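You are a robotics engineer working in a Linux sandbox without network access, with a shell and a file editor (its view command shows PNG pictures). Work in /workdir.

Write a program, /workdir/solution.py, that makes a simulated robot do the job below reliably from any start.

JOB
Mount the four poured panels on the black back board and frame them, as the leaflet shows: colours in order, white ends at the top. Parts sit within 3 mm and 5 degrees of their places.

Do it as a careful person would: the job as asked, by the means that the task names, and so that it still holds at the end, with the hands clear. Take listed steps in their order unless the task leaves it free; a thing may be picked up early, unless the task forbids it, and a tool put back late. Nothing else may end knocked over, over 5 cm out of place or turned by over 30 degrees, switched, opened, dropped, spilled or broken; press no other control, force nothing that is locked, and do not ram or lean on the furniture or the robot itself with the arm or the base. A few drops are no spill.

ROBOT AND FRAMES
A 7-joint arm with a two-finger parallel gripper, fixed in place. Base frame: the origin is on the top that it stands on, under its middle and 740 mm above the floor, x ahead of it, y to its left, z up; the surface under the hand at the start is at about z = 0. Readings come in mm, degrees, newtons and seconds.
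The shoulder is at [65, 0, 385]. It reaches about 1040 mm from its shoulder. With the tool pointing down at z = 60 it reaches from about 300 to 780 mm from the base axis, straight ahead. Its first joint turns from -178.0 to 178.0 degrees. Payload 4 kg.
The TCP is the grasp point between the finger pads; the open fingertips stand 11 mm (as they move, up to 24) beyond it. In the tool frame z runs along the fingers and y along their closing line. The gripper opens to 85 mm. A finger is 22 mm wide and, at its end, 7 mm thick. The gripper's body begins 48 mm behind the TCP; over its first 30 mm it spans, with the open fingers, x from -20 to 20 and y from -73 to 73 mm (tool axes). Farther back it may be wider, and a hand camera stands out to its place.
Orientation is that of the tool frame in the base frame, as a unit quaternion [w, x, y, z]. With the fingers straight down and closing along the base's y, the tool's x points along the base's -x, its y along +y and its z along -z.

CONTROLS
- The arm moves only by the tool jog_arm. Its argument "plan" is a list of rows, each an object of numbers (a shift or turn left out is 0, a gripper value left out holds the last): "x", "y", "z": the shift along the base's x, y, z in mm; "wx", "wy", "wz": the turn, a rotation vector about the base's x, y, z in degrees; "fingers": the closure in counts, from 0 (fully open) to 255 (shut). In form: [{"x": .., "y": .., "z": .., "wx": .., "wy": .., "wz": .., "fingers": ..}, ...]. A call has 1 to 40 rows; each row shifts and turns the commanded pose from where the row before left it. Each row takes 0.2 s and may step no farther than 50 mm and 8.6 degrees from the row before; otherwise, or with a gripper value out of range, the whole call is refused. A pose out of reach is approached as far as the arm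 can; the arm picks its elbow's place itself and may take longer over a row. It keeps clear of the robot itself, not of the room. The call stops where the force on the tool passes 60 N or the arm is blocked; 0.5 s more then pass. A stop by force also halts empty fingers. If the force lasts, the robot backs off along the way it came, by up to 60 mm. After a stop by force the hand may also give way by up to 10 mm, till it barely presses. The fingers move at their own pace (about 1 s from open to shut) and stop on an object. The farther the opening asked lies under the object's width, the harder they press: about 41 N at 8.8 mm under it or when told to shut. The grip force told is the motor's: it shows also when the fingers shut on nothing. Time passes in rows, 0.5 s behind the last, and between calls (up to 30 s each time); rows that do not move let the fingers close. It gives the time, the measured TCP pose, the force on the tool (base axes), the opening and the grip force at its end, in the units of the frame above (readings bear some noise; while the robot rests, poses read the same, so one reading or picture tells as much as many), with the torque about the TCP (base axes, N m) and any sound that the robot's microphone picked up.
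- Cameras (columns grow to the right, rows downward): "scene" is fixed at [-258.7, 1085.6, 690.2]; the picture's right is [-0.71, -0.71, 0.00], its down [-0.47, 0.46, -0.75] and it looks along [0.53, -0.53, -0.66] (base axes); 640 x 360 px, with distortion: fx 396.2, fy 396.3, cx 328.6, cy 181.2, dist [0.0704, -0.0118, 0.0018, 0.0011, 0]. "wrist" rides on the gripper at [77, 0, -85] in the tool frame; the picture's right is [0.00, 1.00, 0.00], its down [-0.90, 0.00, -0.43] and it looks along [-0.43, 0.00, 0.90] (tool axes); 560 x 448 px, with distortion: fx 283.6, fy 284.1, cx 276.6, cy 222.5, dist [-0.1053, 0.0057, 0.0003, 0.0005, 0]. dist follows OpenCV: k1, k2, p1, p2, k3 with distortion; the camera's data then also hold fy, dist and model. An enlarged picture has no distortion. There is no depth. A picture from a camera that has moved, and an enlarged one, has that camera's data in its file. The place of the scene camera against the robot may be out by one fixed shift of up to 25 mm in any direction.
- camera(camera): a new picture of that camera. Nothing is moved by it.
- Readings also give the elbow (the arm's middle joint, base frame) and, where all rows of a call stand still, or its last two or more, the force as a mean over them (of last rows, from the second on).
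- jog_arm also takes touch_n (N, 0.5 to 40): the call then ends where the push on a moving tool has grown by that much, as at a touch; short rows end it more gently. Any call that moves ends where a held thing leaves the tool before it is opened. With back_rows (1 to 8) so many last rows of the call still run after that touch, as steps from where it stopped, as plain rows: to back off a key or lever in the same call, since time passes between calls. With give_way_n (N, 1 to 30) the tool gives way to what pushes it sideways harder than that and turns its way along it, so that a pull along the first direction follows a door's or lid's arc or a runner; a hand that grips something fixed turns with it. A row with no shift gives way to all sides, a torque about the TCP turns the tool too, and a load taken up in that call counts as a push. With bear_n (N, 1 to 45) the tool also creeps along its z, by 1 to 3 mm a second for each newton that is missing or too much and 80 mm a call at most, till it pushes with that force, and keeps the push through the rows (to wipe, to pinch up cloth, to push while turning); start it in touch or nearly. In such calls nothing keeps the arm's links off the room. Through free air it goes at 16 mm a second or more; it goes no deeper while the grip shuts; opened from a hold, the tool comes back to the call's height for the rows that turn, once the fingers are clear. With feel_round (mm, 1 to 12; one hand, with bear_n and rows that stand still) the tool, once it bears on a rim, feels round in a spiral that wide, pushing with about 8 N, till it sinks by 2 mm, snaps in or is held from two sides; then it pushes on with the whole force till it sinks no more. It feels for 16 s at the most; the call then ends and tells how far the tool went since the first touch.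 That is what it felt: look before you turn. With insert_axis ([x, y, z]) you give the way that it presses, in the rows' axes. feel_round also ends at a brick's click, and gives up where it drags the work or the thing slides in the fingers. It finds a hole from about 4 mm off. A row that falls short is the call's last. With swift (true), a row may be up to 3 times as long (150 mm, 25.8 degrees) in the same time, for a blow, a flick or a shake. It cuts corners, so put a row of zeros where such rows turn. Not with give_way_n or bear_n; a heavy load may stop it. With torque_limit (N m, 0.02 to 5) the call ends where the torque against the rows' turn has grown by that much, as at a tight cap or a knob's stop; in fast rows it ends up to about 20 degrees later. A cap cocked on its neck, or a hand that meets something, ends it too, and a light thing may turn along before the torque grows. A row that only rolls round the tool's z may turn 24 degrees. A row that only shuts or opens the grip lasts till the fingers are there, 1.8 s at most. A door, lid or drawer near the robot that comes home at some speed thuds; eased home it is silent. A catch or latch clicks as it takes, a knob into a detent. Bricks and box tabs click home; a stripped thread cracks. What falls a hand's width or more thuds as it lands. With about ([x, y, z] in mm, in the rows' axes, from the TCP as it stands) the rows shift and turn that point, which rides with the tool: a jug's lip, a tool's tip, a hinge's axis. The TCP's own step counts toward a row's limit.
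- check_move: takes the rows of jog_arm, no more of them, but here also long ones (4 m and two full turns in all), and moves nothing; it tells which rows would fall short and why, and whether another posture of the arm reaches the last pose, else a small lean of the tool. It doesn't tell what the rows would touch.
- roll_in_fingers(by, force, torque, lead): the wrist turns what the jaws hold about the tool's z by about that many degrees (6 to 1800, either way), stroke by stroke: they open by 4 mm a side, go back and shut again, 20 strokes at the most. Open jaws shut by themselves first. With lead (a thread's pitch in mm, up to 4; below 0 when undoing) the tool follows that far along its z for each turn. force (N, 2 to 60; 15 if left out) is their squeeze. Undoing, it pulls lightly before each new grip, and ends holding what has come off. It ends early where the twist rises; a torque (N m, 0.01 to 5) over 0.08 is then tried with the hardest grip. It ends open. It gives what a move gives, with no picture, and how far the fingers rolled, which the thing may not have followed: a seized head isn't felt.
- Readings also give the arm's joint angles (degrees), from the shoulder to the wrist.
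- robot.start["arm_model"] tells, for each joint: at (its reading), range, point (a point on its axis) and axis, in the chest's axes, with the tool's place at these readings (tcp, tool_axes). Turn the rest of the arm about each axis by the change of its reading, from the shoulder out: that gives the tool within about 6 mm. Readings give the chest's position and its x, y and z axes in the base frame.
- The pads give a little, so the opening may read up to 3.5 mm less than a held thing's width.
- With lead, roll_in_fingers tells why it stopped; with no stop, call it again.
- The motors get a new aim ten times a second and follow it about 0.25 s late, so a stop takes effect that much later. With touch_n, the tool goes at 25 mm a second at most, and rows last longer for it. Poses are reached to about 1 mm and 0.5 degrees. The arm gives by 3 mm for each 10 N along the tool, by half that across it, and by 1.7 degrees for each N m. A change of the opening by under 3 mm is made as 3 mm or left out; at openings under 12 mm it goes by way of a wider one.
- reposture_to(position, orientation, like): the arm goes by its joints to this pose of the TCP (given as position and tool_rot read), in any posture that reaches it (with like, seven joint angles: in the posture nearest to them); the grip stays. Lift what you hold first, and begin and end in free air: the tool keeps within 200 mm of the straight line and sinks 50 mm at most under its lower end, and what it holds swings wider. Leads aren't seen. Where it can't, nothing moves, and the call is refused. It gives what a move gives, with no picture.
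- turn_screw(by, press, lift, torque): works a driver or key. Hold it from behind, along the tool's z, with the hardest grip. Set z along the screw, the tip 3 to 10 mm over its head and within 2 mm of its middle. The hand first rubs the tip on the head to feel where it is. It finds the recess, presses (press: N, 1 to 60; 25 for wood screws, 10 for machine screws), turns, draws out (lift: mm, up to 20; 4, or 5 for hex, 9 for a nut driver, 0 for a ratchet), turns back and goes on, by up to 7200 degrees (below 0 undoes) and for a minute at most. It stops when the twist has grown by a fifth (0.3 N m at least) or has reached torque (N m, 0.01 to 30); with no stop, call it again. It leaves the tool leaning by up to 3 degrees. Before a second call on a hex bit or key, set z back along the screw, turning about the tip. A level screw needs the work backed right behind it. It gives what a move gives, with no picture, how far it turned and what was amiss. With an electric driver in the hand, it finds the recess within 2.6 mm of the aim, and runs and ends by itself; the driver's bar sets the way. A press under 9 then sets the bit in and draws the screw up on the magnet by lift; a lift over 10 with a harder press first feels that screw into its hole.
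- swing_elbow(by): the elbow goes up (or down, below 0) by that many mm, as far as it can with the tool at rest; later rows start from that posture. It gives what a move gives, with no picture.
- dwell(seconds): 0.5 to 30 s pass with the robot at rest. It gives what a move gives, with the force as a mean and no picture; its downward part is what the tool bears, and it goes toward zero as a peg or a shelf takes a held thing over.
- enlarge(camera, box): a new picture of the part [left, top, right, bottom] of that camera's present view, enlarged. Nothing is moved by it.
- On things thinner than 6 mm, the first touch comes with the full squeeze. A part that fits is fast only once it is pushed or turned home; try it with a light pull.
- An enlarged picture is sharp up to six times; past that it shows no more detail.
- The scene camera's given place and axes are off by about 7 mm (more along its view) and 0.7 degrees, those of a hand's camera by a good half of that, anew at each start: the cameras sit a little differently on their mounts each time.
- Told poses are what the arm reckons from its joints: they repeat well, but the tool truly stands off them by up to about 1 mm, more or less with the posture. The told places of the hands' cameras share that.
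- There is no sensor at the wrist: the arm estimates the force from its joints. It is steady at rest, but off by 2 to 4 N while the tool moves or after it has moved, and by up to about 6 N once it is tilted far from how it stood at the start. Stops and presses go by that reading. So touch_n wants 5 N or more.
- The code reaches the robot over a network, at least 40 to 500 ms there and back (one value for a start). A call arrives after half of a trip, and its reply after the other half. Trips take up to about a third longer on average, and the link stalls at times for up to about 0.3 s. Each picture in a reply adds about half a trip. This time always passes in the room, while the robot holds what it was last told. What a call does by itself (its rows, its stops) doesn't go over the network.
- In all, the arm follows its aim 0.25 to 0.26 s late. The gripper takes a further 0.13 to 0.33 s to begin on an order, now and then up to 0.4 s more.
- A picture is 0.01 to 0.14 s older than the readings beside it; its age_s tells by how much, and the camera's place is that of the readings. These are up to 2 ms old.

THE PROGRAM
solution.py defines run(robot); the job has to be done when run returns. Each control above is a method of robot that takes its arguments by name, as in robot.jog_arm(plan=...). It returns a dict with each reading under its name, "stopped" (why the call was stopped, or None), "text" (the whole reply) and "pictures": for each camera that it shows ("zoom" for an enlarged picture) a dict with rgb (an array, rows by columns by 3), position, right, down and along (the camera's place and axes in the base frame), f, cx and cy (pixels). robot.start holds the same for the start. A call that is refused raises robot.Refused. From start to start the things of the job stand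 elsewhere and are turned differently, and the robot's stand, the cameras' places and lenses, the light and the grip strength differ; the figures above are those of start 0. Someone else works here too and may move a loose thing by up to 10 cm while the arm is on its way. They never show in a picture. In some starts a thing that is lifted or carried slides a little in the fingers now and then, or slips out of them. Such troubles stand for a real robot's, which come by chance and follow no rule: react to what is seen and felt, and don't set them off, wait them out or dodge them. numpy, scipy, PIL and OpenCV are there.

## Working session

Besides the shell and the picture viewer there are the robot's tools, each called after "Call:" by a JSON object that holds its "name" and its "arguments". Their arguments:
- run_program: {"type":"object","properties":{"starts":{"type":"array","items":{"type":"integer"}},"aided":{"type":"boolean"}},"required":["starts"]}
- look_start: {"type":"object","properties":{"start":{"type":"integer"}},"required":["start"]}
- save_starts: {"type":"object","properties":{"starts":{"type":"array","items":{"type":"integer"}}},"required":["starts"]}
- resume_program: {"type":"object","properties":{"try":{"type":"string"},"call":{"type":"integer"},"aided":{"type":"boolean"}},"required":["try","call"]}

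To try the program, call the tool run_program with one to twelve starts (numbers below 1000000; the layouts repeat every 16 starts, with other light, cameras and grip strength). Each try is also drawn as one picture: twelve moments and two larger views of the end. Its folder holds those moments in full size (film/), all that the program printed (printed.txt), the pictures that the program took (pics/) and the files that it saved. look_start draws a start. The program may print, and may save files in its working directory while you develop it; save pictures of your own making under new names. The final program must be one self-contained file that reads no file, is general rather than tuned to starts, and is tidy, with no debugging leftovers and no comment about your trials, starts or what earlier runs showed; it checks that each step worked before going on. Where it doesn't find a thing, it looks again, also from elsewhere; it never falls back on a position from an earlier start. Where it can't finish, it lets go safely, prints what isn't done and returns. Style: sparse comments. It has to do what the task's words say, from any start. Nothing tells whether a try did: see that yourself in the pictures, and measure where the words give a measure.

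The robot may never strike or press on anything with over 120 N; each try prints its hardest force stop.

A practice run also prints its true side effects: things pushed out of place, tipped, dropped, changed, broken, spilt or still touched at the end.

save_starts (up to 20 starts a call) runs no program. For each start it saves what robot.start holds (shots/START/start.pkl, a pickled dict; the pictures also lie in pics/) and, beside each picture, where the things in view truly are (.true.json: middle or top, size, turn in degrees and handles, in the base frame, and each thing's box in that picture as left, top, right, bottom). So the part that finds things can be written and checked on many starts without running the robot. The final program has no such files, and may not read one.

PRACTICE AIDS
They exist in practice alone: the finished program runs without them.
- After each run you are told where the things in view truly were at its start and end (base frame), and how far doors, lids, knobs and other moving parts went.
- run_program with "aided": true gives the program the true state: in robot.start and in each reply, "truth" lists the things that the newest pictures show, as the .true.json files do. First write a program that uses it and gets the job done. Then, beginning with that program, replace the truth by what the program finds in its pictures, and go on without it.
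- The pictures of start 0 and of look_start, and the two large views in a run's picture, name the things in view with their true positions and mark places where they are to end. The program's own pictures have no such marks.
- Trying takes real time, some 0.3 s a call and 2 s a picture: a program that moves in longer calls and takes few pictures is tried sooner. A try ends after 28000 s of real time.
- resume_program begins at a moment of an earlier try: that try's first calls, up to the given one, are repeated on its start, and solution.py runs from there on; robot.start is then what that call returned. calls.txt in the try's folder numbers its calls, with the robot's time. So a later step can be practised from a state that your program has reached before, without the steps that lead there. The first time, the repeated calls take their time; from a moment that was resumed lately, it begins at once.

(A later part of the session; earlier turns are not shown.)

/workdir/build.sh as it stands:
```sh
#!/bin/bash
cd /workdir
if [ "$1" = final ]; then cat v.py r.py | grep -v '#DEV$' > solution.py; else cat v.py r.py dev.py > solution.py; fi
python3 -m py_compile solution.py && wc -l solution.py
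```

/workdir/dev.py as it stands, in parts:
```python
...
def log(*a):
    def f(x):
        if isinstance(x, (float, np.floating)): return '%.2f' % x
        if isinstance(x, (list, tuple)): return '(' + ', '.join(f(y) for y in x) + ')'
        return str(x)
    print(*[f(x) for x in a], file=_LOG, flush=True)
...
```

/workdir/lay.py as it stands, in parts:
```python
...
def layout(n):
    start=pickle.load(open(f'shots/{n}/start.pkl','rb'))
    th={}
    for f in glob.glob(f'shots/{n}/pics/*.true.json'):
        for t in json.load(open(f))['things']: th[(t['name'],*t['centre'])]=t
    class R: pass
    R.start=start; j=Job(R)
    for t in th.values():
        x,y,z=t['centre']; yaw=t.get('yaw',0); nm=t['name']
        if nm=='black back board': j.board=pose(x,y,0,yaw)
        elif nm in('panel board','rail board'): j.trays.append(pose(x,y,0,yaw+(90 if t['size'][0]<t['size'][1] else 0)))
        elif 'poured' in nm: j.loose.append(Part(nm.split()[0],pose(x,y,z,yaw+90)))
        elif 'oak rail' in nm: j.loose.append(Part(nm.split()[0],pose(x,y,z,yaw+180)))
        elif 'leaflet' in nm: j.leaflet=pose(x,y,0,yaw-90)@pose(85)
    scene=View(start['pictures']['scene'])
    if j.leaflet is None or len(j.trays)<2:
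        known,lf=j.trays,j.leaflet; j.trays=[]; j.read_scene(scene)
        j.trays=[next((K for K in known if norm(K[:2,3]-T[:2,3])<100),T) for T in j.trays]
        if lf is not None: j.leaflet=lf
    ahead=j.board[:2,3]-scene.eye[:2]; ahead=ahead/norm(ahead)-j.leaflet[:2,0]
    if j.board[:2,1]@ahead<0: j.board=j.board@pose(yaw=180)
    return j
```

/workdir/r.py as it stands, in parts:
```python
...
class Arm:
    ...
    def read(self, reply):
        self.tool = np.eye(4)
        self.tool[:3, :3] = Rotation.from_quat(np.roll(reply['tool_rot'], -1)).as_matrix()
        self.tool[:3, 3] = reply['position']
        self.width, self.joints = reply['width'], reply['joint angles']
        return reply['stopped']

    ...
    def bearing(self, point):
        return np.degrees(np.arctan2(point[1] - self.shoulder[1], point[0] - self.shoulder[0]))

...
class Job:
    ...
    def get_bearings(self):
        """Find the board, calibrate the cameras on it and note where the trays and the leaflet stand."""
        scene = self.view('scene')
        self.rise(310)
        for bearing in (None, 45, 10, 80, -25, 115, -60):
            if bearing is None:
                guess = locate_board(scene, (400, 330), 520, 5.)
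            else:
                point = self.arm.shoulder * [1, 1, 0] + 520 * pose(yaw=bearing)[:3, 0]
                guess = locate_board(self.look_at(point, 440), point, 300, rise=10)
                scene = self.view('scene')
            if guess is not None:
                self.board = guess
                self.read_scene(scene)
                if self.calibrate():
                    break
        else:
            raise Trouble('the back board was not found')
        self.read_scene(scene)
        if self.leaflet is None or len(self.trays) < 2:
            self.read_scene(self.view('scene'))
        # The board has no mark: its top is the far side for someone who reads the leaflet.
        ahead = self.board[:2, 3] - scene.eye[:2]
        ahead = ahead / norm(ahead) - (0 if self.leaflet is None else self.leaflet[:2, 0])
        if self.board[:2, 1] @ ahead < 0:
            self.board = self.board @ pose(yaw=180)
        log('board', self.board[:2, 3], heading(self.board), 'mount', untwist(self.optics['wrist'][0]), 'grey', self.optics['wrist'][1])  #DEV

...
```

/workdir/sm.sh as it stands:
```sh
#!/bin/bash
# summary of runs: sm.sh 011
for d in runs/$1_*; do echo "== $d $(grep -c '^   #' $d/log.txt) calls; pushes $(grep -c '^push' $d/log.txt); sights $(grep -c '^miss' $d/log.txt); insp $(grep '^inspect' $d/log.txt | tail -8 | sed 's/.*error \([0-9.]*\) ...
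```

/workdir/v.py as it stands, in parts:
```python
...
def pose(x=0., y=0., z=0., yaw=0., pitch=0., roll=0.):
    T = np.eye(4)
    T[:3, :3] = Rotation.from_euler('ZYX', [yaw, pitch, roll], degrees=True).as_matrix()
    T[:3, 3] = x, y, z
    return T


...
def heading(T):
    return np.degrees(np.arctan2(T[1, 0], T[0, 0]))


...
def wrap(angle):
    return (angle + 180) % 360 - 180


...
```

Call:
{"name": "run_program", "arguments": {"starts": [48,49,50,51,52,53,54,55]}}

```text
start 48: the program ran to its end; ended at 389 s after 306 calls; force stops 0; side effects: none; picture: runs/021_start48/film.png
truly, at the start (base frame, mm): black back board middle [287.0, 504.0, 10.0], turned -82.0 degrees; long oak rail middle [664.0, 516.0, 20.0], turned -79.0 degrees; long oak rail middle [558.0, 495.0, 20.0], turned -79.0 degrees; short oak rail middle [611.0, 506.0, 20.0], turned 101.0 degrees; short oak rail middle [482.0, 507.0, 20.0], turned -61.0 degrees; teal poured panel middle [-25.0, 420.0, 17.0], turned 0.0 degrees; purple poured panel middle [89.0, 650.0, 17.0], turned 69.0 degrees; pink poured panel middle [-69.0, 634.0, 17.0], turned 131.0 degrees; gold poured panel middle [54.0, 427.0, 17.0], turned 10.0 degrees; picture leaflet middle [406.0, 177.0, 133.0], turned 172.0 degrees; rail board middle [584.0, 500.0, 5.0], turned -169.0 degrees
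truly, at the end (base frame, mm): black back board middle [287.0, 506.0, 10.0], turned -82.0 degrees; long oak rail middle [201.0, 493.0, 22.0], turned -82.0 degrees; long oak rail middle [373.0, 518.0, 22.0], turned 98.0 degrees; short oak rail middle [305.0, 380.0, 22.0], turned 8.0 degrees; short oak rail middle [269.0, 631.0, 22.0], turned -172.0 degrees; teal poured panel middle [275.0, 588.0, 19.0], turned -82.0 degrees; purple poured panel middle [283.0, 533.0, 19.0], turned -82.0 degrees; pink poured panel middle [291.0, 478.0, 19.0], turned -82.0 degrees; gold poured panel middle [299.0, 423.0, 19.0], turned -82.0 degrees; picture leaflet middle [406.0, 177.0, 133.0], turned 172.0 degrees; rail board middle [584.0, 500.0, 5.0], turned -169.0 degrees; panel board middle [25.0, 500.0, 5.0], turned -180.0 degrees
truly, parts that move: medium pump slides from 0 (shut) to 18 (open) mm: -0 at the start, -0 to -0 on the way, -0 at the end; gold bottle lid turns from 0 (shut) to 150 (open) degrees: 0 at the start, 0 to 0 on the way, 0 at the end; berry bottle lid turns from 0 (shut) to 150 (open) degrees: 0 at the start, 0 to 0 on the way, 0 at the end
All four panels are mounted and framed.

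start 49: the program ran to its end; ended at 586 s after 360 calls; force stops 0; side effects: none; picture: runs/021_start49/film.png
truly, at the start (base frame, mm): black back board middle [305.0, 527.0, 10.0], turned 178.0 degrees; long oak rail middle [680.0, 517.0, 20.0], turned -90.0 degrees; long oak rail middle [551.0, 489.0, 20.0], turned 89.0 degrees; short oak rail middle [625.0, 501.0, 20.0], turned 87.0 degrees; short oak rail middle [501.0, 530.0, 20.0], turned 88.0 degrees; teal poured panel middle [-55.0, 443.0, 17.0], turned 98.0 degrees; purple poured panel middle [88.0, 672.0, 14.0], turned -86.0 degrees; pink poured panel middle [-64.0, 577.0, 17.0], turned -8.0 degrees; gold poured panel middle [79.0, 398.0, 17.0], turned 15.0 degrees; picture leaflet middle [405.0, 185.0, 133.0], turned -178.0 degrees; rail board middle [599.0, 518.0, 5.0], turned 180.0 degrees
truly, at the end (base frame, mm): black back board middle [307.0, 526.0, 10.0], turned 178.0 degrees; long oak rail middle [310.0, 613.0, 22.0], turned 178.0 degrees; long oak rail middle [304.0, 439.0, 22.0], turned -2.0 degrees; short oak rail middle [180.0, 530.0, 22.0], turned -92.0 degrees; short oak rail middle [434.0, 522.0, 22.0], turned 88.0 degrees; teal poured panel middle [391.0, 523.0, 19.0], turned 178.0 degrees; purple poured panel middle [335.0, 525.0, 19.0], turned 178.0 degrees; pink poured panel middle [279.0, 527.0, 19.0], turned 179.0 degrees; gold poured panel middle [223.0, 528.0, 19.0], turned 178.0 degrees; panel board middle [29.0, 502.0, 5.0], turned 180.0 degrees; picture leaflet middle [405.0, 185.0, 133.0], turned -178.0 degrees; rail board middle [599.0, 518.0, 5.0], turned 180.0 degrees
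truly, parts that move: medium pump slides from 0 (shut) to 18 (open) mm: -0 at the start, -0 to -0 on the way, -0 at the end; gold bottle lid turns from 0 (shut) to 150 (open) degrees: 0 at the start, 0 to 0 on the way, 0 at the end; berry bottle lid turns from 0 (shut) to 150 (open) degrees: 0 at the start, 0 to 0 on the way, 0 at the end
All four panels are mounted and framed.

start 50: the program ran to its end; ended at 334 s after 267 calls; force stops 0; side effects: none; picture: runs/021_start50/film.png
truly, at the start (base frame, mm): black back board middle [495.0, 123.0, 10.0], turned 134.0 degrees; long oak rail middle [802.0, -83.0, 20.0], turned -136.0 degrees; long oak rail middle [684.0, -48.0, 20.0], turned -135.0 degrees; short oak rail middle [723.0, -86.0, 20.0], turned 45.0 degrees; short oak rail middle [646.0, -10.0, 20.0], turned -135.0 degrees; teal poured panel middle [187.0, 373.0, 17.0], turned 165.0 degrees; purple poured panel middle [455.0, 356.0, 17.0], turned -64.0 degrees; pink poured panel middle [324.0, 477.0, 17.0], turned -32.0 degrees; gold poured panel middle [310.0, 262.0, 17.0], turned 59.0 degrees; picture leaflet middle [356.0, -171.0, 133.0], turned 139.0 degrees; rail board middle [704.0, -67.0, 5.0], turned 135.0 degrees
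truly, at the end (base frame, mm): black back board middle [495.0, 122.0, 10.0], turned 134.0 degrees; long oak rail middle [558.0, 183.0, 22.0], turned 134.0 degrees; long oak rail middle [433.0, 61.0, 22.0], turned -46.0 degrees; short oak rail middle [406.0, 214.0, 22.0], turned -136.0 degrees; short oak rail middle [583.0, 31.0, 22.0], turned 44.0 degrees; teal poured panel middle [553.0, 62.0, 19.0], turned 134.0 degrees; purple poured panel middle [514.0, 102.0, 19.0], turned 134.0 degrees; pink poured panel middle [475.0, 142.0, 19.0], turned 134.0 degrees; gold poured panel middle [436.0, 182.0, 19.0], turned 134.0 degrees; picture leaflet middle [356.0, -171.0, 133.0], turned 139.0 degrees; panel board middle [300.0, 336.0, 5.0], turned 135.0 degrees; rail board middle [704.0, -67.0, 5.0], turned 135.0 degrees
truly, parts that move: gold bottle lid turns from 0 (shut) to 150 (open) degrees: 0 at the start, 0 to 0 on the way, 0 at the end; medium pump slides from 0 (shut) to 18 (open) mm: -0 at the start, -0 to -0 on the way, -0 at the end; berry bottle lid turns from 0 (shut) to 150 (open) degrees: 0 at the start, 0 to 0 on the way, 0 at the end
All four panels are mounted and framed.

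start 51: the program ran to its end; ended at 405 s after 287 calls; force stops 0; side effects: none; picture: runs/021_start51/film.png
truly, at the start (base frame, mm): black back board middle [405.0, 350.0, 10.0], turned 166.0 degrees; long oak rail middle [398.0, -15.0, 20.0], turned 177.0 degrees; long oak rail middle [383.0, 86.0, 20.0], turned 178.0 degrees; short oak rail middle [381.0, 32.0, 20.0], turned -2.0 degrees; short oak rail middle [389.0, 161.0, 20.0], turned 159.0 degrees; teal poured panel middle [320.0, 675.0, 17.0], turned -90.0 degrees; purple poured panel middle [480.0, 575.0, 17.0], turned 90.0 degrees; pink poured panel middle [520.0, 711.0, 17.0], turned 32.0 degrees; gold poured panel middle [320.0, 575.0, 17.0], turned 90.0 degrees; picture leaflet middle [96.0, 370.0, 133.0], turned 90.0 degrees; panel board middle [400.0, 625.0, 5.0], turned 90.0 degrees; rail board middle [382.0, 59.0, 5.0], turned 88.0 degrees
truly, at the end (base frame, mm): black back board middle [406.0, 350.0, 10.0], turned 166.0 degrees; long oak rail middle [427.0, 434.0, 22.0], turned 166.0 degrees; long oak rail middle [385.0, 265.0, 22.0], turned -14.0 degrees; short oak rail middle [530.0, 319.0, 22.0], turned 76.0 degrees; short oak rail middle [283.0, 381.0, 22.0], turned -104.0 degrees; teal poured panel middle [487.0, 329.0, 19.0], turned 166.0 degrees; purple poured panel middle [433.0, 342.0, 19.0], turned 166.0 degrees; pink poured panel middle [379.0, 357.0, 19.0], turned 165.0 degrees; gold poured panel middle [325.0, 370.0, 19.0], turned 166.0 degrees; picture leaflet middle [96.0, 370.0, 133.0], turned 90.0 degrees; rail board middle [382.0, 59.0, 5.0], turned 88.0 degrees; panel board middle [400.0, 625.0, 5.0], turned 90.0 degrees
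truly, parts that move: gold bottle lid turns from 0 (shut) to 150 (open) degrees: 0 at the start, 0 to 0 on the way, 0 at the end; berry bottle lid turns from 0 (shut) to 150 (open) degrees: 0 at the start, 0 to 0 on the way, 0 at the end; violet bottle lid turns from 0 (shut) to 150 (open) degrees: 0 at the start, 0 to 0 on the way, 0 at the end; teal bottle lid turns from 0 (shut) to 150 (open) degrees: 0 at the start, 0 to 0 on the way, 0 at the end
All four panels are mounted and framed.

start 52: the program ran to its end; ended at 408 s after 298 calls; force stops 0; side effects: none; picture: runs/021_start52/film.png
truly, at the start (base frame, mm): black back board middle [503.0, 280.0, 10.0], turned -95.0 degrees; long oak rail middle [500.0, -76.0, 20.0], turned -180.0 degrees; long oak rail middle [500.0, 32.0, 20.0], turned -180.0 degrees; short oak rail middle [500.0, -22.0, 20.0], turned 0.0 degrees; short oak rail middle [502.0, 94.0, 20.0], turned -4.0 degrees; teal poured panel middle [424.0, 657.0, 17.0], turned -9.0 degrees; purple poured panel middle [574.0, 513.0, 17.0], turned 86.0 degrees; pink poured panel middle [543.0, 612.0, 17.0], turned 61.0 degrees; gold poured panel middle [409.0, 505.0, 17.0], turned -118.0 degrees; rail board middle [500.0, 5.0, 5.0], turned 90.0 degrees; picture leaflet middle [195.0, 328.0, 133.0], turned 97.0 degrees
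truly, at the end (base frame, mm): black back board middle [502.0, 278.0, 10.0], turned -95.0 degrees; long oak rail middle [589.0, 270.0, 22.0], turned 85.0 degrees; long oak rail middle [415.0, 285.0, 22.0], turned -95.0 degrees; short oak rail middle [491.0, 152.0, 22.0], turned -5.0 degrees; short oak rail middle [514.0, 405.0, 22.0], turned 175.0 degrees; teal poured panel middle [494.0, 195.0, 19.0], turned 85.0 degrees; purple poured panel middle [500.0, 250.0, 19.0], turned 85.0 degrees; pink poured panel middle [505.0, 306.0, 19.0], turned 85.0 degrees; gold poured panel middle [509.0, 362.0, 19.0], turned 85.0 degrees; picture leaflet middle [195.0, 328.0, 133.0], turned 97.0 degrees; panel board middle [498.0, 569.0, 5.0], turned 86.0 degrees; rail board middle [500.0, 5.0, 5.0], turned 90.0 degrees
truly, parts that move: gold bottle lid turns from 0 (shut) to 150 (open) degrees: 0 at the start, 0 to 0 on the way, 0 at the end
All four panels are mounted and framed.

start 53: the program ran to its end; ended at 380 s after 306 calls; force stops 0; side effects: none; picture: runs/021_start53/film.png
truly, at the start (base frame, mm): black back board middle [474.0, 213.0, 10.0], turned -2.0 degrees; long oak rail middle [500.0, -126.0, 20.0], turned 180.0 degrees; long oak rail middle [500.0, -18.0, 20.0], turned 180.0 degrees; short oak rail middle [500.0, -72.0, 20.0], turned 0.0 degrees; short oak rail middle [500.0, 58.0, 20.0], turned 9.0 degrees; teal poured panel middle [411.0, 567.0, 17.0], turned -85.0 degrees; purple poured panel middle [651.0, 464.0, 17.0], turned -161.0 degrees; pink poured panel middle [556.0, 596.0, 17.0], turned 70.0 degrees; gold poured panel middle [411.0, 405.0, 17.0], turned -32.0 degrees; picture leaflet middle [196.0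, 311.0, 133.0], turned 93.0 degrees; pump collar middle [100.0, 785.0, 199.0], turned 180.0 degrees; clean stir stick middle [246.0, 761.0, 99.0], turned -10.0 degrees; medium pump middle [100.0, 802.0, 237.0], slid to -0.0 (shut 0.0, open 18.0); clean stir stick middle [273.0, 793.0, 99.0], turned 111.0 degrees; clean stir stick middle [231.0, 801.0, 99.0], turned -132.0 degrees; pouring medium bottle middle [100.0, 785.0, 113.0], turned 180.0 degrees
truly, at the end (base frame, mm): black back board middle [475.0, 212.0, 10.0], turned -2.0 degrees; long oak rail middle [479.0, 299.0, 22.0], turned 178.0 degrees; long oak rail middle [473.0, 126.0, 22.0], turned -2.0 degrees; short oak rail middle [349.0, 217.0, 22.0], turned -92.0 degrees; short oak rail middle [603.0, 208.0, 22.0], turned 88.0 degrees; teal poured panel middle [559.0, 209.0, 19.0], turned 178.0 degrees; purple poured panel middle [503.0, 211.0, 19.0], turned 178.0 degrees; pink poured panel middle [447.0, 214.0, 19.0], turned 178.0 degrees; gold poured panel middle [392.0, 216.0, 19.0], turned 178.0 degrees; picture leaflet middle [196.0, 311.0, 133.0], turned 93.0 degrees; rail board middle [500.0, -45.0, 5.0], turned 90.0 degrees; panel board middle [495.0, 524.0, 5.0], turned 95.0 degrees
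truly, parts that move: medium pump slides from 0 (shut) to 18 (open) mm: -0 at the start, -0 to -0 on the way, -0 at the end; teal bottle lid turns from 0 (shut) to 150 (open) degrees: 0 at the start, 0 to 0 on the way, 0 at the end
All four panels are mounted and framed.

start 54: the program ran to its end; ended at 371 s after 273 calls; force stops 0; side effects: none; picture: runs/021_start54/film.png
truly, at the start (base frame, mm): black back board middle [492.0, 202.0, 10.0], turned -148.0 degrees; long oak rail middle [805.0, -27.0, 20.0], turned -151.0 degrees; long oak rail middle [671.0, 36.0, 20.0], turned -132.0 degrees; short oak rail middle [711.0, -1.0, 20.0], turned 48.0 degrees; short oak rail middle [631.0, 72.0, 20.0], turned -132.0 degrees; teal poured panel middle [166.0, 391.0, 17.0], turned -14.0 degrees; purple poured panel middle [444.0, 422.0, 17.0], turned -33.0 degrees; pink poured panel middle [312.0, 548.0, 17.0], turned -22.0 degrees; gold poured panel middle [292.0, 317.0, 17.0], turned 141.0 degrees; picture leaflet middle [367.0, -112.0, 133.0], turned 146.0 degrees; rail board middle [691.0, 17.0, 5.0], turned 138.0 degrees
truly, at the end (base frame, mm): black back board middle [490.0, 201.0, 10.0], turned -148.0 degrees; long oak rail middle [536.0, 128.0, 22.0], turned 32.0 degrees; long oak rail middle [444.0, 275.0, 22.0], turned -148.0 degrees; short oak rail middle [598.0, 269.0, 22.0], turned 122.0 degrees; short oak rail middle [383.0, 134.0, 22.0], turned -58.0 degrees; teal poured panel middle [419.0, 157.0, 19.0], turned 32.0 degrees; purple poured panel middle [466.0, 187.0, 19.0], turned 32.0 degrees; pink poured panel middle [513.0, 216.0, 19.0], turned 32.0 degrees; gold poured panel middle [561.0, 246.0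, 19.0], turned 32.0 degrees; panel board middle [304.0, 410.0, 5.0], turned 141.0 degrees; rail board middle [691.0, 17.0, 5.0], turned 138.0 degrees; picture leaflet middle [367.0, -112.0, 133.0], turned 146.0 degrees
truly, parts that move: medium pump slides from 0 (shut) to 18 (open) mm: -0 at the start, -0 to -0 on the way, -0 at the end; gold bottle lid turns from 0 (shut) to 150 (open) degrees: 0 at the start, 0 to 0 on the way, 0 at the end; berry bottle lid turns from 0 (shut) to 150 (open) degrees: 0 at the start, 0 to 0 on the way, 0 at the end; violet bottle lid turns from 0 (shut) to 150 (open) degrees: 0 at the start, 0 to 0 on the way, 0 at the end
All four panels are mounted and framed.

start 55: the program ran to its end; ended at 369 s after 293 calls; force stops 0; side effects: none; picture: runs/021_start55/film.png
truly, at the start (base frame, mm): black back board middle [310.0, 470.0, 10.0], turned 180.0 degrees; long oak rail middle [671.0, 493.0, 20.0], turned -91.0 degrees; long oak rail middle [563.0, 496.0, 20.0], turned -91.0 degrees; short oak rail middle [621.0, 532.0, 20.0], turned -102.0 degrees; short oak rail middle [509.0, 497.0, 20.0], turned -91.0 degrees; teal poured panel middle [-73.0, 408.0, 17.0], turned -3.0 degrees; purple poured panel middle [94.0, 570.0, 17.0], turned -117.0 degrees; pink poured panel middle [-89.0, 568.0, 17.0], turned -22.0 degrees; gold poured panel middle [75.0, 420.0, 17.0], turned 180.0 degrees; picture leaflet middle [432.0, 207.0, 133.0], turned 177.0 degrees; rail board middle [590.0, 495.0, 5.0], turned 179.0 degrees
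truly, at the end (base frame, mm): black back board middle [311.0, 470.0, 10.0], turned -180.0 degrees; long oak rail middle [311.0, 557.0, 22.0], turned -180.0 degrees; long oak rail middle [311.0, 382.0, 22.0], turned 0.0 degrees; short oak rail middle [184.0, 470.0, 22.0], turned -90.0 degrees; short oak rail middle [438.0, 470.0, 22.0], turned 90.0 degrees; teal poured panel middle [394.0, 469.0, 19.0], turned -180.0 degrees; purple poured panel middle [339.0, 470.0, 19.0], turned 180.0 degrees; pink poured panel middle [283.0, 469.0, 19.0], turned -180.0 degrees; gold poured panel middle [227.0, 469.0, 19.0], turned -180.0 degrees; picture leaflet middle [432.0, 207.0, 133.0], turned 177.0 degrees; panel board middle [25.0, 500.0, 5.0], turned 180.0 degrees; rail board middle [590.0, 495.0, 5.0], turned 179.0 degrees
truly, parts that move: medium pump slides from 0 (shut) to 18 (open) mm: -0 at the start, -0 to -0 on the way, -0 at the end; gold bottle lid turns from 0 (shut) to 150 (open) degrees: 0 at the start, 0 to 0 on the way, 0 at the end; berry bottle lid turns from 0 (shut) to 150 (open) degrees: 0 at the start, 0 to 0 on the way, 0 at the end; teal bottle lid turns from 0 (shut) to 150 (open) degrees: 0 at the start, 0 to 0 on the way, 0 at the end
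All four panels are mounted and framed.
```

```bash
cd /workdir; ./sm.sh 021 150 12; python3 - <<'E'
import json
d=json.load(open('/workdir/shots/4/pics/000_scene.true.json')) if 0 else None
import glob
f=sorted(glob.glob('/workdir/shots/4/pics/*.true.json'))[0]; d=json.load(open(f)); print(f,[k for k in d]); print([t for t in d['things'] if 'black' in t['name'] or 'teal p' in t['name']]); print({k:v for k,v in d.items() if k!='things'})
E
```

```text
== runs/021_start48 306 calls; pushes 11; sights 24; insp 0.3 0.7 0.4 1.0 1.4 2.7 1.1 2.0 
   short: push 6 height 9.3
   short: push 9 height 9.2
   short: push 6 height 8.7
== runs/021_start49 360 calls; pushes 8; sights 18; insp 1.5 0.7 0.6 1.2 1.5 1.9 1.5 1.8 
   purple: TROUBLE stopped in row 6: the held thing left the tool; the commanded pose is now the measured one
   purple: TROUBLE the part has been moved
   short: TROUBLE the part has been moved
== runs/021_start50 267 calls; pushes 8; sights 21; insp 1.0 0.4 0.8 0.8 1.3 1.5 1.6 1.6 
== runs/021_start51 287 calls; pushes 10; sights 19; insp 1.3 0.9 1.0 1.1 3.0 2.6 2.1 2.1 
   pink: push 6 height 9.0
== runs/021_start52 298 calls; pushes 8; sights 23; insp 1.4 0.5 0.7 0.7 1.6 1.7 2.1 1.4 
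== runs/021_start53 306 calls; pushes 9; sights 16; insp 0.9 0.7 0.9 0.5 1.7 1.5 1.6 2.0 
   purple: push 6 height 9.1
== runs/021_start54 273 calls; pushes 8; sights 20; insp 0.3 0.6 0.5 0.1 1.7 1.3 2.3 2.0 
== runs/021_start55 293 calls; pushes 9; sights 29; insp 1.1 0.6 0.7 1.1 1.2 1.5 1.2 1.7 
   pink: push 6 height 8.4
/workdir/shots/4/pics/000_scene.true.json ['time_s', 'things']
[{'name': 'black back board', 'centre': [503.0, 280.0, 10.0], 'size': [270.0, 190.0, 20.0], 'yaw': -95.0, 'tilt': 0, 'foot_top_z': [0.0, 20.0], 'box': [302, 135, 379, 216]}, {'name': 'teal poured panel', 'centre': [424.0, 657.0, 17.0], 'size': [42.0, 130.0, 16.0], 'yaw': -9.0, 'tilt': 0, 'foot_top_z': [9.0, 25.0], 'box': [395, 260, 425, 320]}]
{'time_s': 0.0}
```

View /workdir/runs/021_start54/film.png

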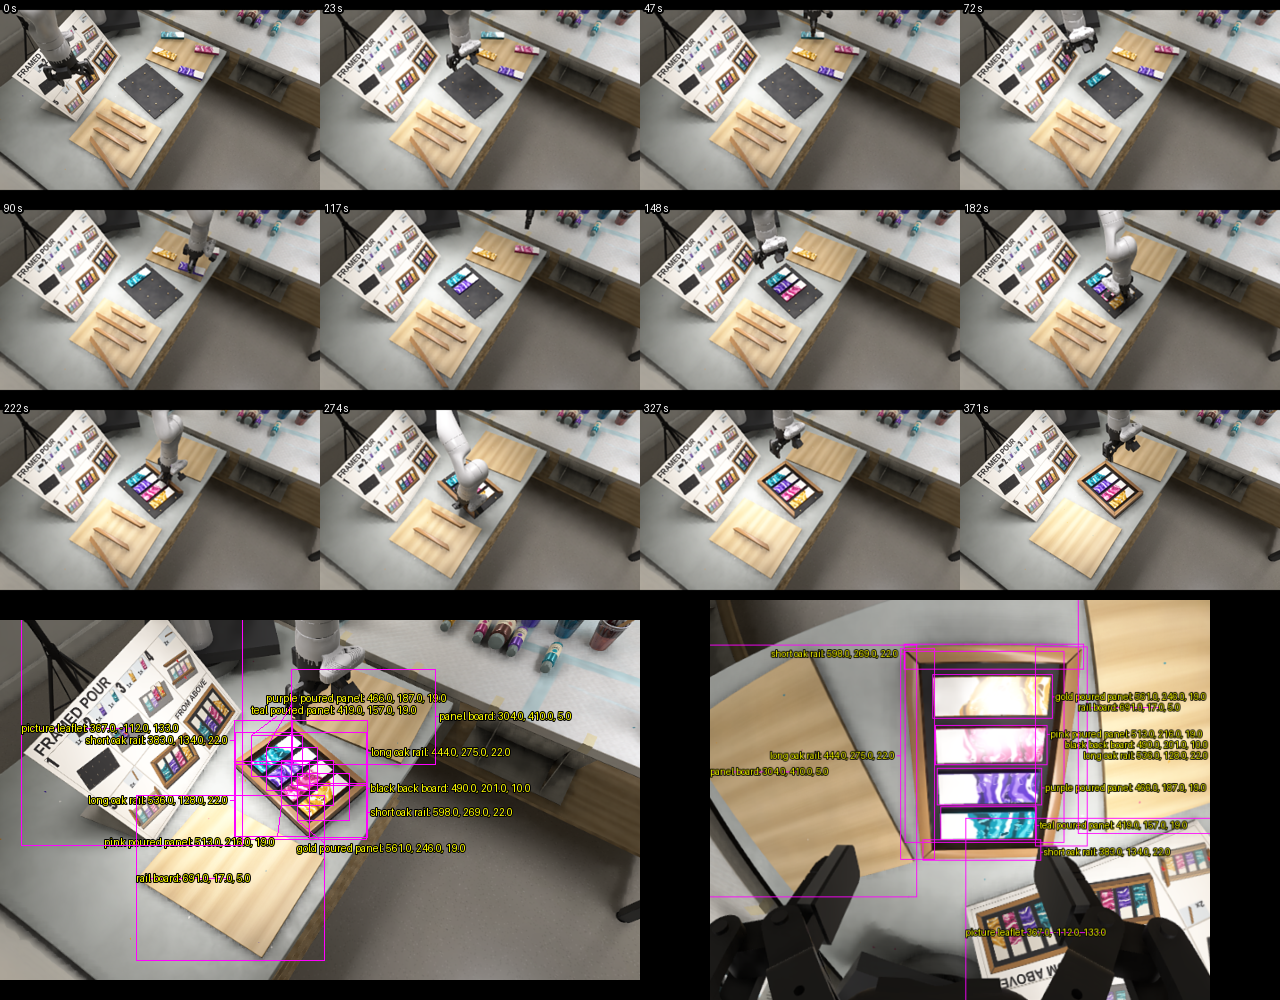

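```bash
cd /workdir; cat > t.py <<'E'
from lay import *
import io
for n in range(16):
    h._LOG=io.StringIO()
    th={}
    for f in glob.glob(f'shots/{n}/pics/*.true.json'):
        for t in json.load(open(f))['things']: th[t['name']]=t
    j=layout(n); b=th['black back board']['yaw']
    print(n,'board',b,'leaflet faces %.0f'%heading(j.leaflet),'board y vs. reading direction %.0f'%wrap(b+90-(heading(j.leaflet)+180)),'bearing from robot %.0f'%wrap(b+90-j.arm.bearing(j.board[:3,3])), 'chosen same' if abs(wrap(heading(j.board)-b))<90 else 'chosen flipped')
E
python3 t.py
```

```text
0 board -82.0 leaflet faces 82 board y vs. reading direction 106 bearing from robot -58 chosen same
1 board 178.0 leaflet faces 93 board y vs. reading direction -5 bearing from robot -157 chosen same
2 board 134.0 leaflet faces 49 board y vs. reading direction -5 bearing from robot -152 chosen same
3 board 166.0 leaflet faces 0 board y vs. reading direction 76 bearing from robot -149 chosen same
4 board -95.0 leaflet faces 7 board y vs. reading direction 168 bearing from robot -37 chosen flipped
5 board -2.0 leaflet faces 3 board y vs. reading direction -95 bearing from robot 61 chosen flipped
6 board -148.0 leaflet faces 56 board y vs. reading direction 66 bearing from robot -83 chosen same
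7 board 180.0 leaflet faces 87 board y vs. reading direction 3 bearing from robot -152 chosen same
8 board -175.0 leaflet faces 85 board y vs. reading direction 10 bearing from robot -146 chosen same
9 board -177.0 leaflet faces 82 board y vs. reading direction 11 bearing from robot -149 chosen same
10 board 159.0 leaflet faces -2 board y vs. reading direction 71 bearing from robot -144 chosen same
11 board 93.0 leaflet faces 7 board y vs. reading direction -4 bearing from robot 146 chosen same
12 board 90.0 leaflet faces 2 board y vs. reading direction -2 bearing from robot 132 chosen same
13 board -83.0 leaflet faces 97 board y vs. reading direction 90 bearing from robot -55 chosen same
14 board -159.0 leaflet faces 44 board y vs. reading direction 67 bearing from robot -88 chosen same
15 board 179.0 leaflet faces 0 board y vs. reading direction 89 bearing from robot -131 chosen same
```

```bash
cd /workdir; python3 - <<'E'
s=open('r.py').read()
a=s.index("        # The board has no mark: its top"); b=s.index("            self.board = self.board @ pose(yaw=180)\n        log('board'")
s=s[:a]+"""        # The board has no mark: its top is the side toward the leaflet or, if it lies crosswise, the reader's left.
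        if self.leaflet is not None and (self.leaflet @ pose(yaw=45))[:2, 0] @ self.board[:2, 1] > 0:
"""+s[b:]
open('r.py','w').write(s)
s=open('lay.py').read()
a=s.index("    ahead=j.board"); b=s.index("    return j")
s=s[:a]+"    if (j.leaflet@pose(yaw=45))[:2,0]@j.board[:2,1]>0: j.board=j.board@pose(yaw=180)\n"+s[b:]
open('lay.py','w').write(s)
E
./build.sh; awk '/^===== purple/{p=1} /^===== pink/{p=0} p' runs/021_start49/log.txt | grep -v '^travel\|^stock\|^leaflet\|camera\|enlarge\|^fit_board\|^miss\|^at grasp\|^spot\|^tray' | sed 's/F \[[^]]*\]//; s/J \[.*Ez [0-9]*//' | cut -c1-150 | head -64
```

```text
1609 solution.py
===== purple
   #52 jog 11  t 87.30 [-51.9, 431.4, 304.2]  w 85.10 0.10   
   #54 jog 4  t 91.90 [29.0, 488.3, 303.6]  w 85.10 0.20   
   #56 jog 6  t 96.80 [86.7, 631.2, 211.1]  w 85.10 0.00   
find purple grade 0.78 [ 87.67 671.47  15.48] yaw 3.0 slope 12.1
   #59 jog 12  t 103.30 [64.6, 520.2, 197.9]  w 85.10 0.00   
   #62 jog 6  t 106.40 [42.8, 689.6, 248.1]  w 85.10 0.10   
refind purple grade 0.62 [ 87.4  671.16  15.88] yaw 3.0 slope 15.6
grasp bring nearer (0.00, 0.00, 0.00, 12.00, 0.00, 6.00) opening 60.10 cost 27 slack 11 roll -85 margin 11
   #66 jog 6  t 112.50 [88.3, 675.9, 116.4]  w 85.10 0.00   
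   #67 jog 1  t 114.20 [88.0, 676.0, 116.7]  w 60.20 0.00   
hover [ 0.23  0.13 -0.02  0.02  0.18  0.19] share 0.72
   #69 jog 4  t 116.30 [86.9, 672.3, 56.8]  w 60.20 0.20   
hover [0.23 0.04 0.09 0.05 0.08 0.1 ] share 0.84
   #71 jog 6 {'touch_n': 8} t 118.90 [88.1, 670.8, 32.7]  w 60.20 0.00   
hover [0.14 0.03 0.09 0.01 0.13 0.12] share 0.81
   #73 jog 1  t 121.50 [88.2, 670.6, 32.4]  w 41.90 39.20   
   #74 jog 5  t 123.30 [88.6, 670.4, 71.4]  w 41.90 39.20   
hold 0.70 steady 0.64 sunk 0.58 SLID [-0.95 -0.49  2.73  0.    2.59 -0.64]
   #76 jog 3  t 125.60 [70.1, 621.5, 65.8]  w 41.90 39.10   
hold 0.91 steady 0.84 sunk 0.83 kept 0.83  [ 0.  0. -0.  0. -0.  0.]
   #78 jog 4  t 127.80 [70.0, 622.0, 36.0]  w 41.90 38.90   
   #79 jog 10 {'touch_n': 6} t 129.80 [69.7, 622.3, 31.8]  w 41.90 39.10  stopped in row 6: the force on the tool changed by as much as was asked; the
   #80 jog 1  t 131.20 [70.2, 621.9, 31.8]  w 56.00 0.10   
   #81 jog 4  t 132.80 [70.6, 621.9, 110.5]  w 56.00 0.00   
   #82 jog 1  t 134.40 [70.6, 621.8, 110.1]  w 85.10 0.10   
   #83 jog 13  t 137.90 [69.2, 593.1, 208.4]  w 85.10 0.00   
find purple grade 0.90 [ 70.03 621.17  16.75] yaw -0.4 slope 0.0
grasp mount (180.00, 0.00, 0.00, 0.00, 0.00, 3.00) opening 56.50 cost 5 slack 81 roll 91 margin 81
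   #87 jog 13  t 144.80 [70.2, 621.0, 119.4]  w 85.10 0.00   
   #88 jog 1  t 146.40 [70.1, 620.9, 119.4]  w 57.30 0.00   
hover [ 0.02 -0.05  0.76  0.   -0.01 -0.28] share 0.89
   #90 jog 4  t 148.50 [70.2, 621.1, 59.7]  w 57.30 0.10   
hover [-0.55  0.04  1.27 -0.   -0.06 -0.26] share 0.87
   #92 jog 6 {'touch_n': 8} t 151.10 [69.6, 620.4, 36.5]  w 57.30 0.00   
hover [ 0.23 -0.09  0.96 -0.01 -0.03 -0.26] share 0.84
   #94 jog 1  t 153.90 [69.5, 620.5, 36.5]  w 41.90 38.80   
   #95 jog 5  t 155.70 [69.9, 620.7, 67.4]  w 41.90 39.00   
hold 0.82 steady 0.82 sunk 0.80  [-0.37 -1.04 -0.09 -0.01  0.03  0.08]
   #97 jog 13  t 158.20 [198.8, 574.2, 68.1]  w 30.10 1.40  stopped in row 6: the held thing left the tool; the commanded pose is now the measured one
TROUBLE stopped in row 6: the held thing left the tool; the commanded pose is now the measured one
   #98 jog 1  t 159.20 [199.1, 574.3, 68.0]  w 0.00 32.50   
   #99 jog 1  t 160.40 [199.1, 574.2, 68.0]  w 0.00 31.70   
   #100 jog 1  t 161.90 [199.1, 574.2, 68.0]  w 14.10 0.00   
   #101 jog 3  t 163.40 [199.0, 573.8, 110.4]  w 14.10 0.00   
   #102 jog 1  t 165.40 [199.0, 573.8, 110.0]  w 85.10 0.10   
   #103 jog 9  t 168.00 [191.8, 545.0, 239.8]  w 85.10 0.10   
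find purple grade 0.80 [140.9  590.17  19.67] yaw -32.6 slope 0.1
grasp mount (180.00, 0.00, 0.00, 0.00, 0.00, 3.00) opening 56.50 cost 3 slack 106 roll 65 margin 106
   #107 jog 10  t 175.20 [140.6, 590.3, 121.4]  w 85.10 0.00   
   #108 jog 1  t 177.20 [140.5, 590.4, 121.8]  w 56.00 0.10   
hover [-1.21  0.76  1.54  0.   -0.02  1.48] share 0.56
   #110 jog 4  t 179.30 [140.2, 591.5, 63.6]  w 56.00 0.10   
hover [-1.65  1.04  2.34  0.   -0.05  1.97] share 0.51
TROUBLE the part has been moved
   #112 jog 3  t 181.30 [140.0, 591.3, 110.2]  w 56.00 0.00   
   #113 jog 1  t 182.90 [140.3, 591.5, 110.3]  w 85.10 0.20   
   #114 jog 10  t 185.80 [136.6, 561.1, 209.5]  w 85.10 0.20   
find purple grade 0.79 [141.32 590.93  24.  ] yaw -31.9 slope 3.6
   #117 jog 12  t 192.20 [240.8, 651.4, 231.4]  w 85.10 0.00   
   #120 jog 8  t 195.60 [87.7, 446.5, 205.6]  w 85.10 0.00   
refind purple grade 0.71 [140.94 591.37  25.27] yaw -31.4 slope 6.1
grasp mount (180.00, 12.00, 0.00, 0.00, 0.00, 3.00) opening 56.50 cost 7 slack 85 roll 62 margin 85
   #124 jog 6  t 200.90 [129.3, 598.7, 125.6]  w 85.10 0.00   
```

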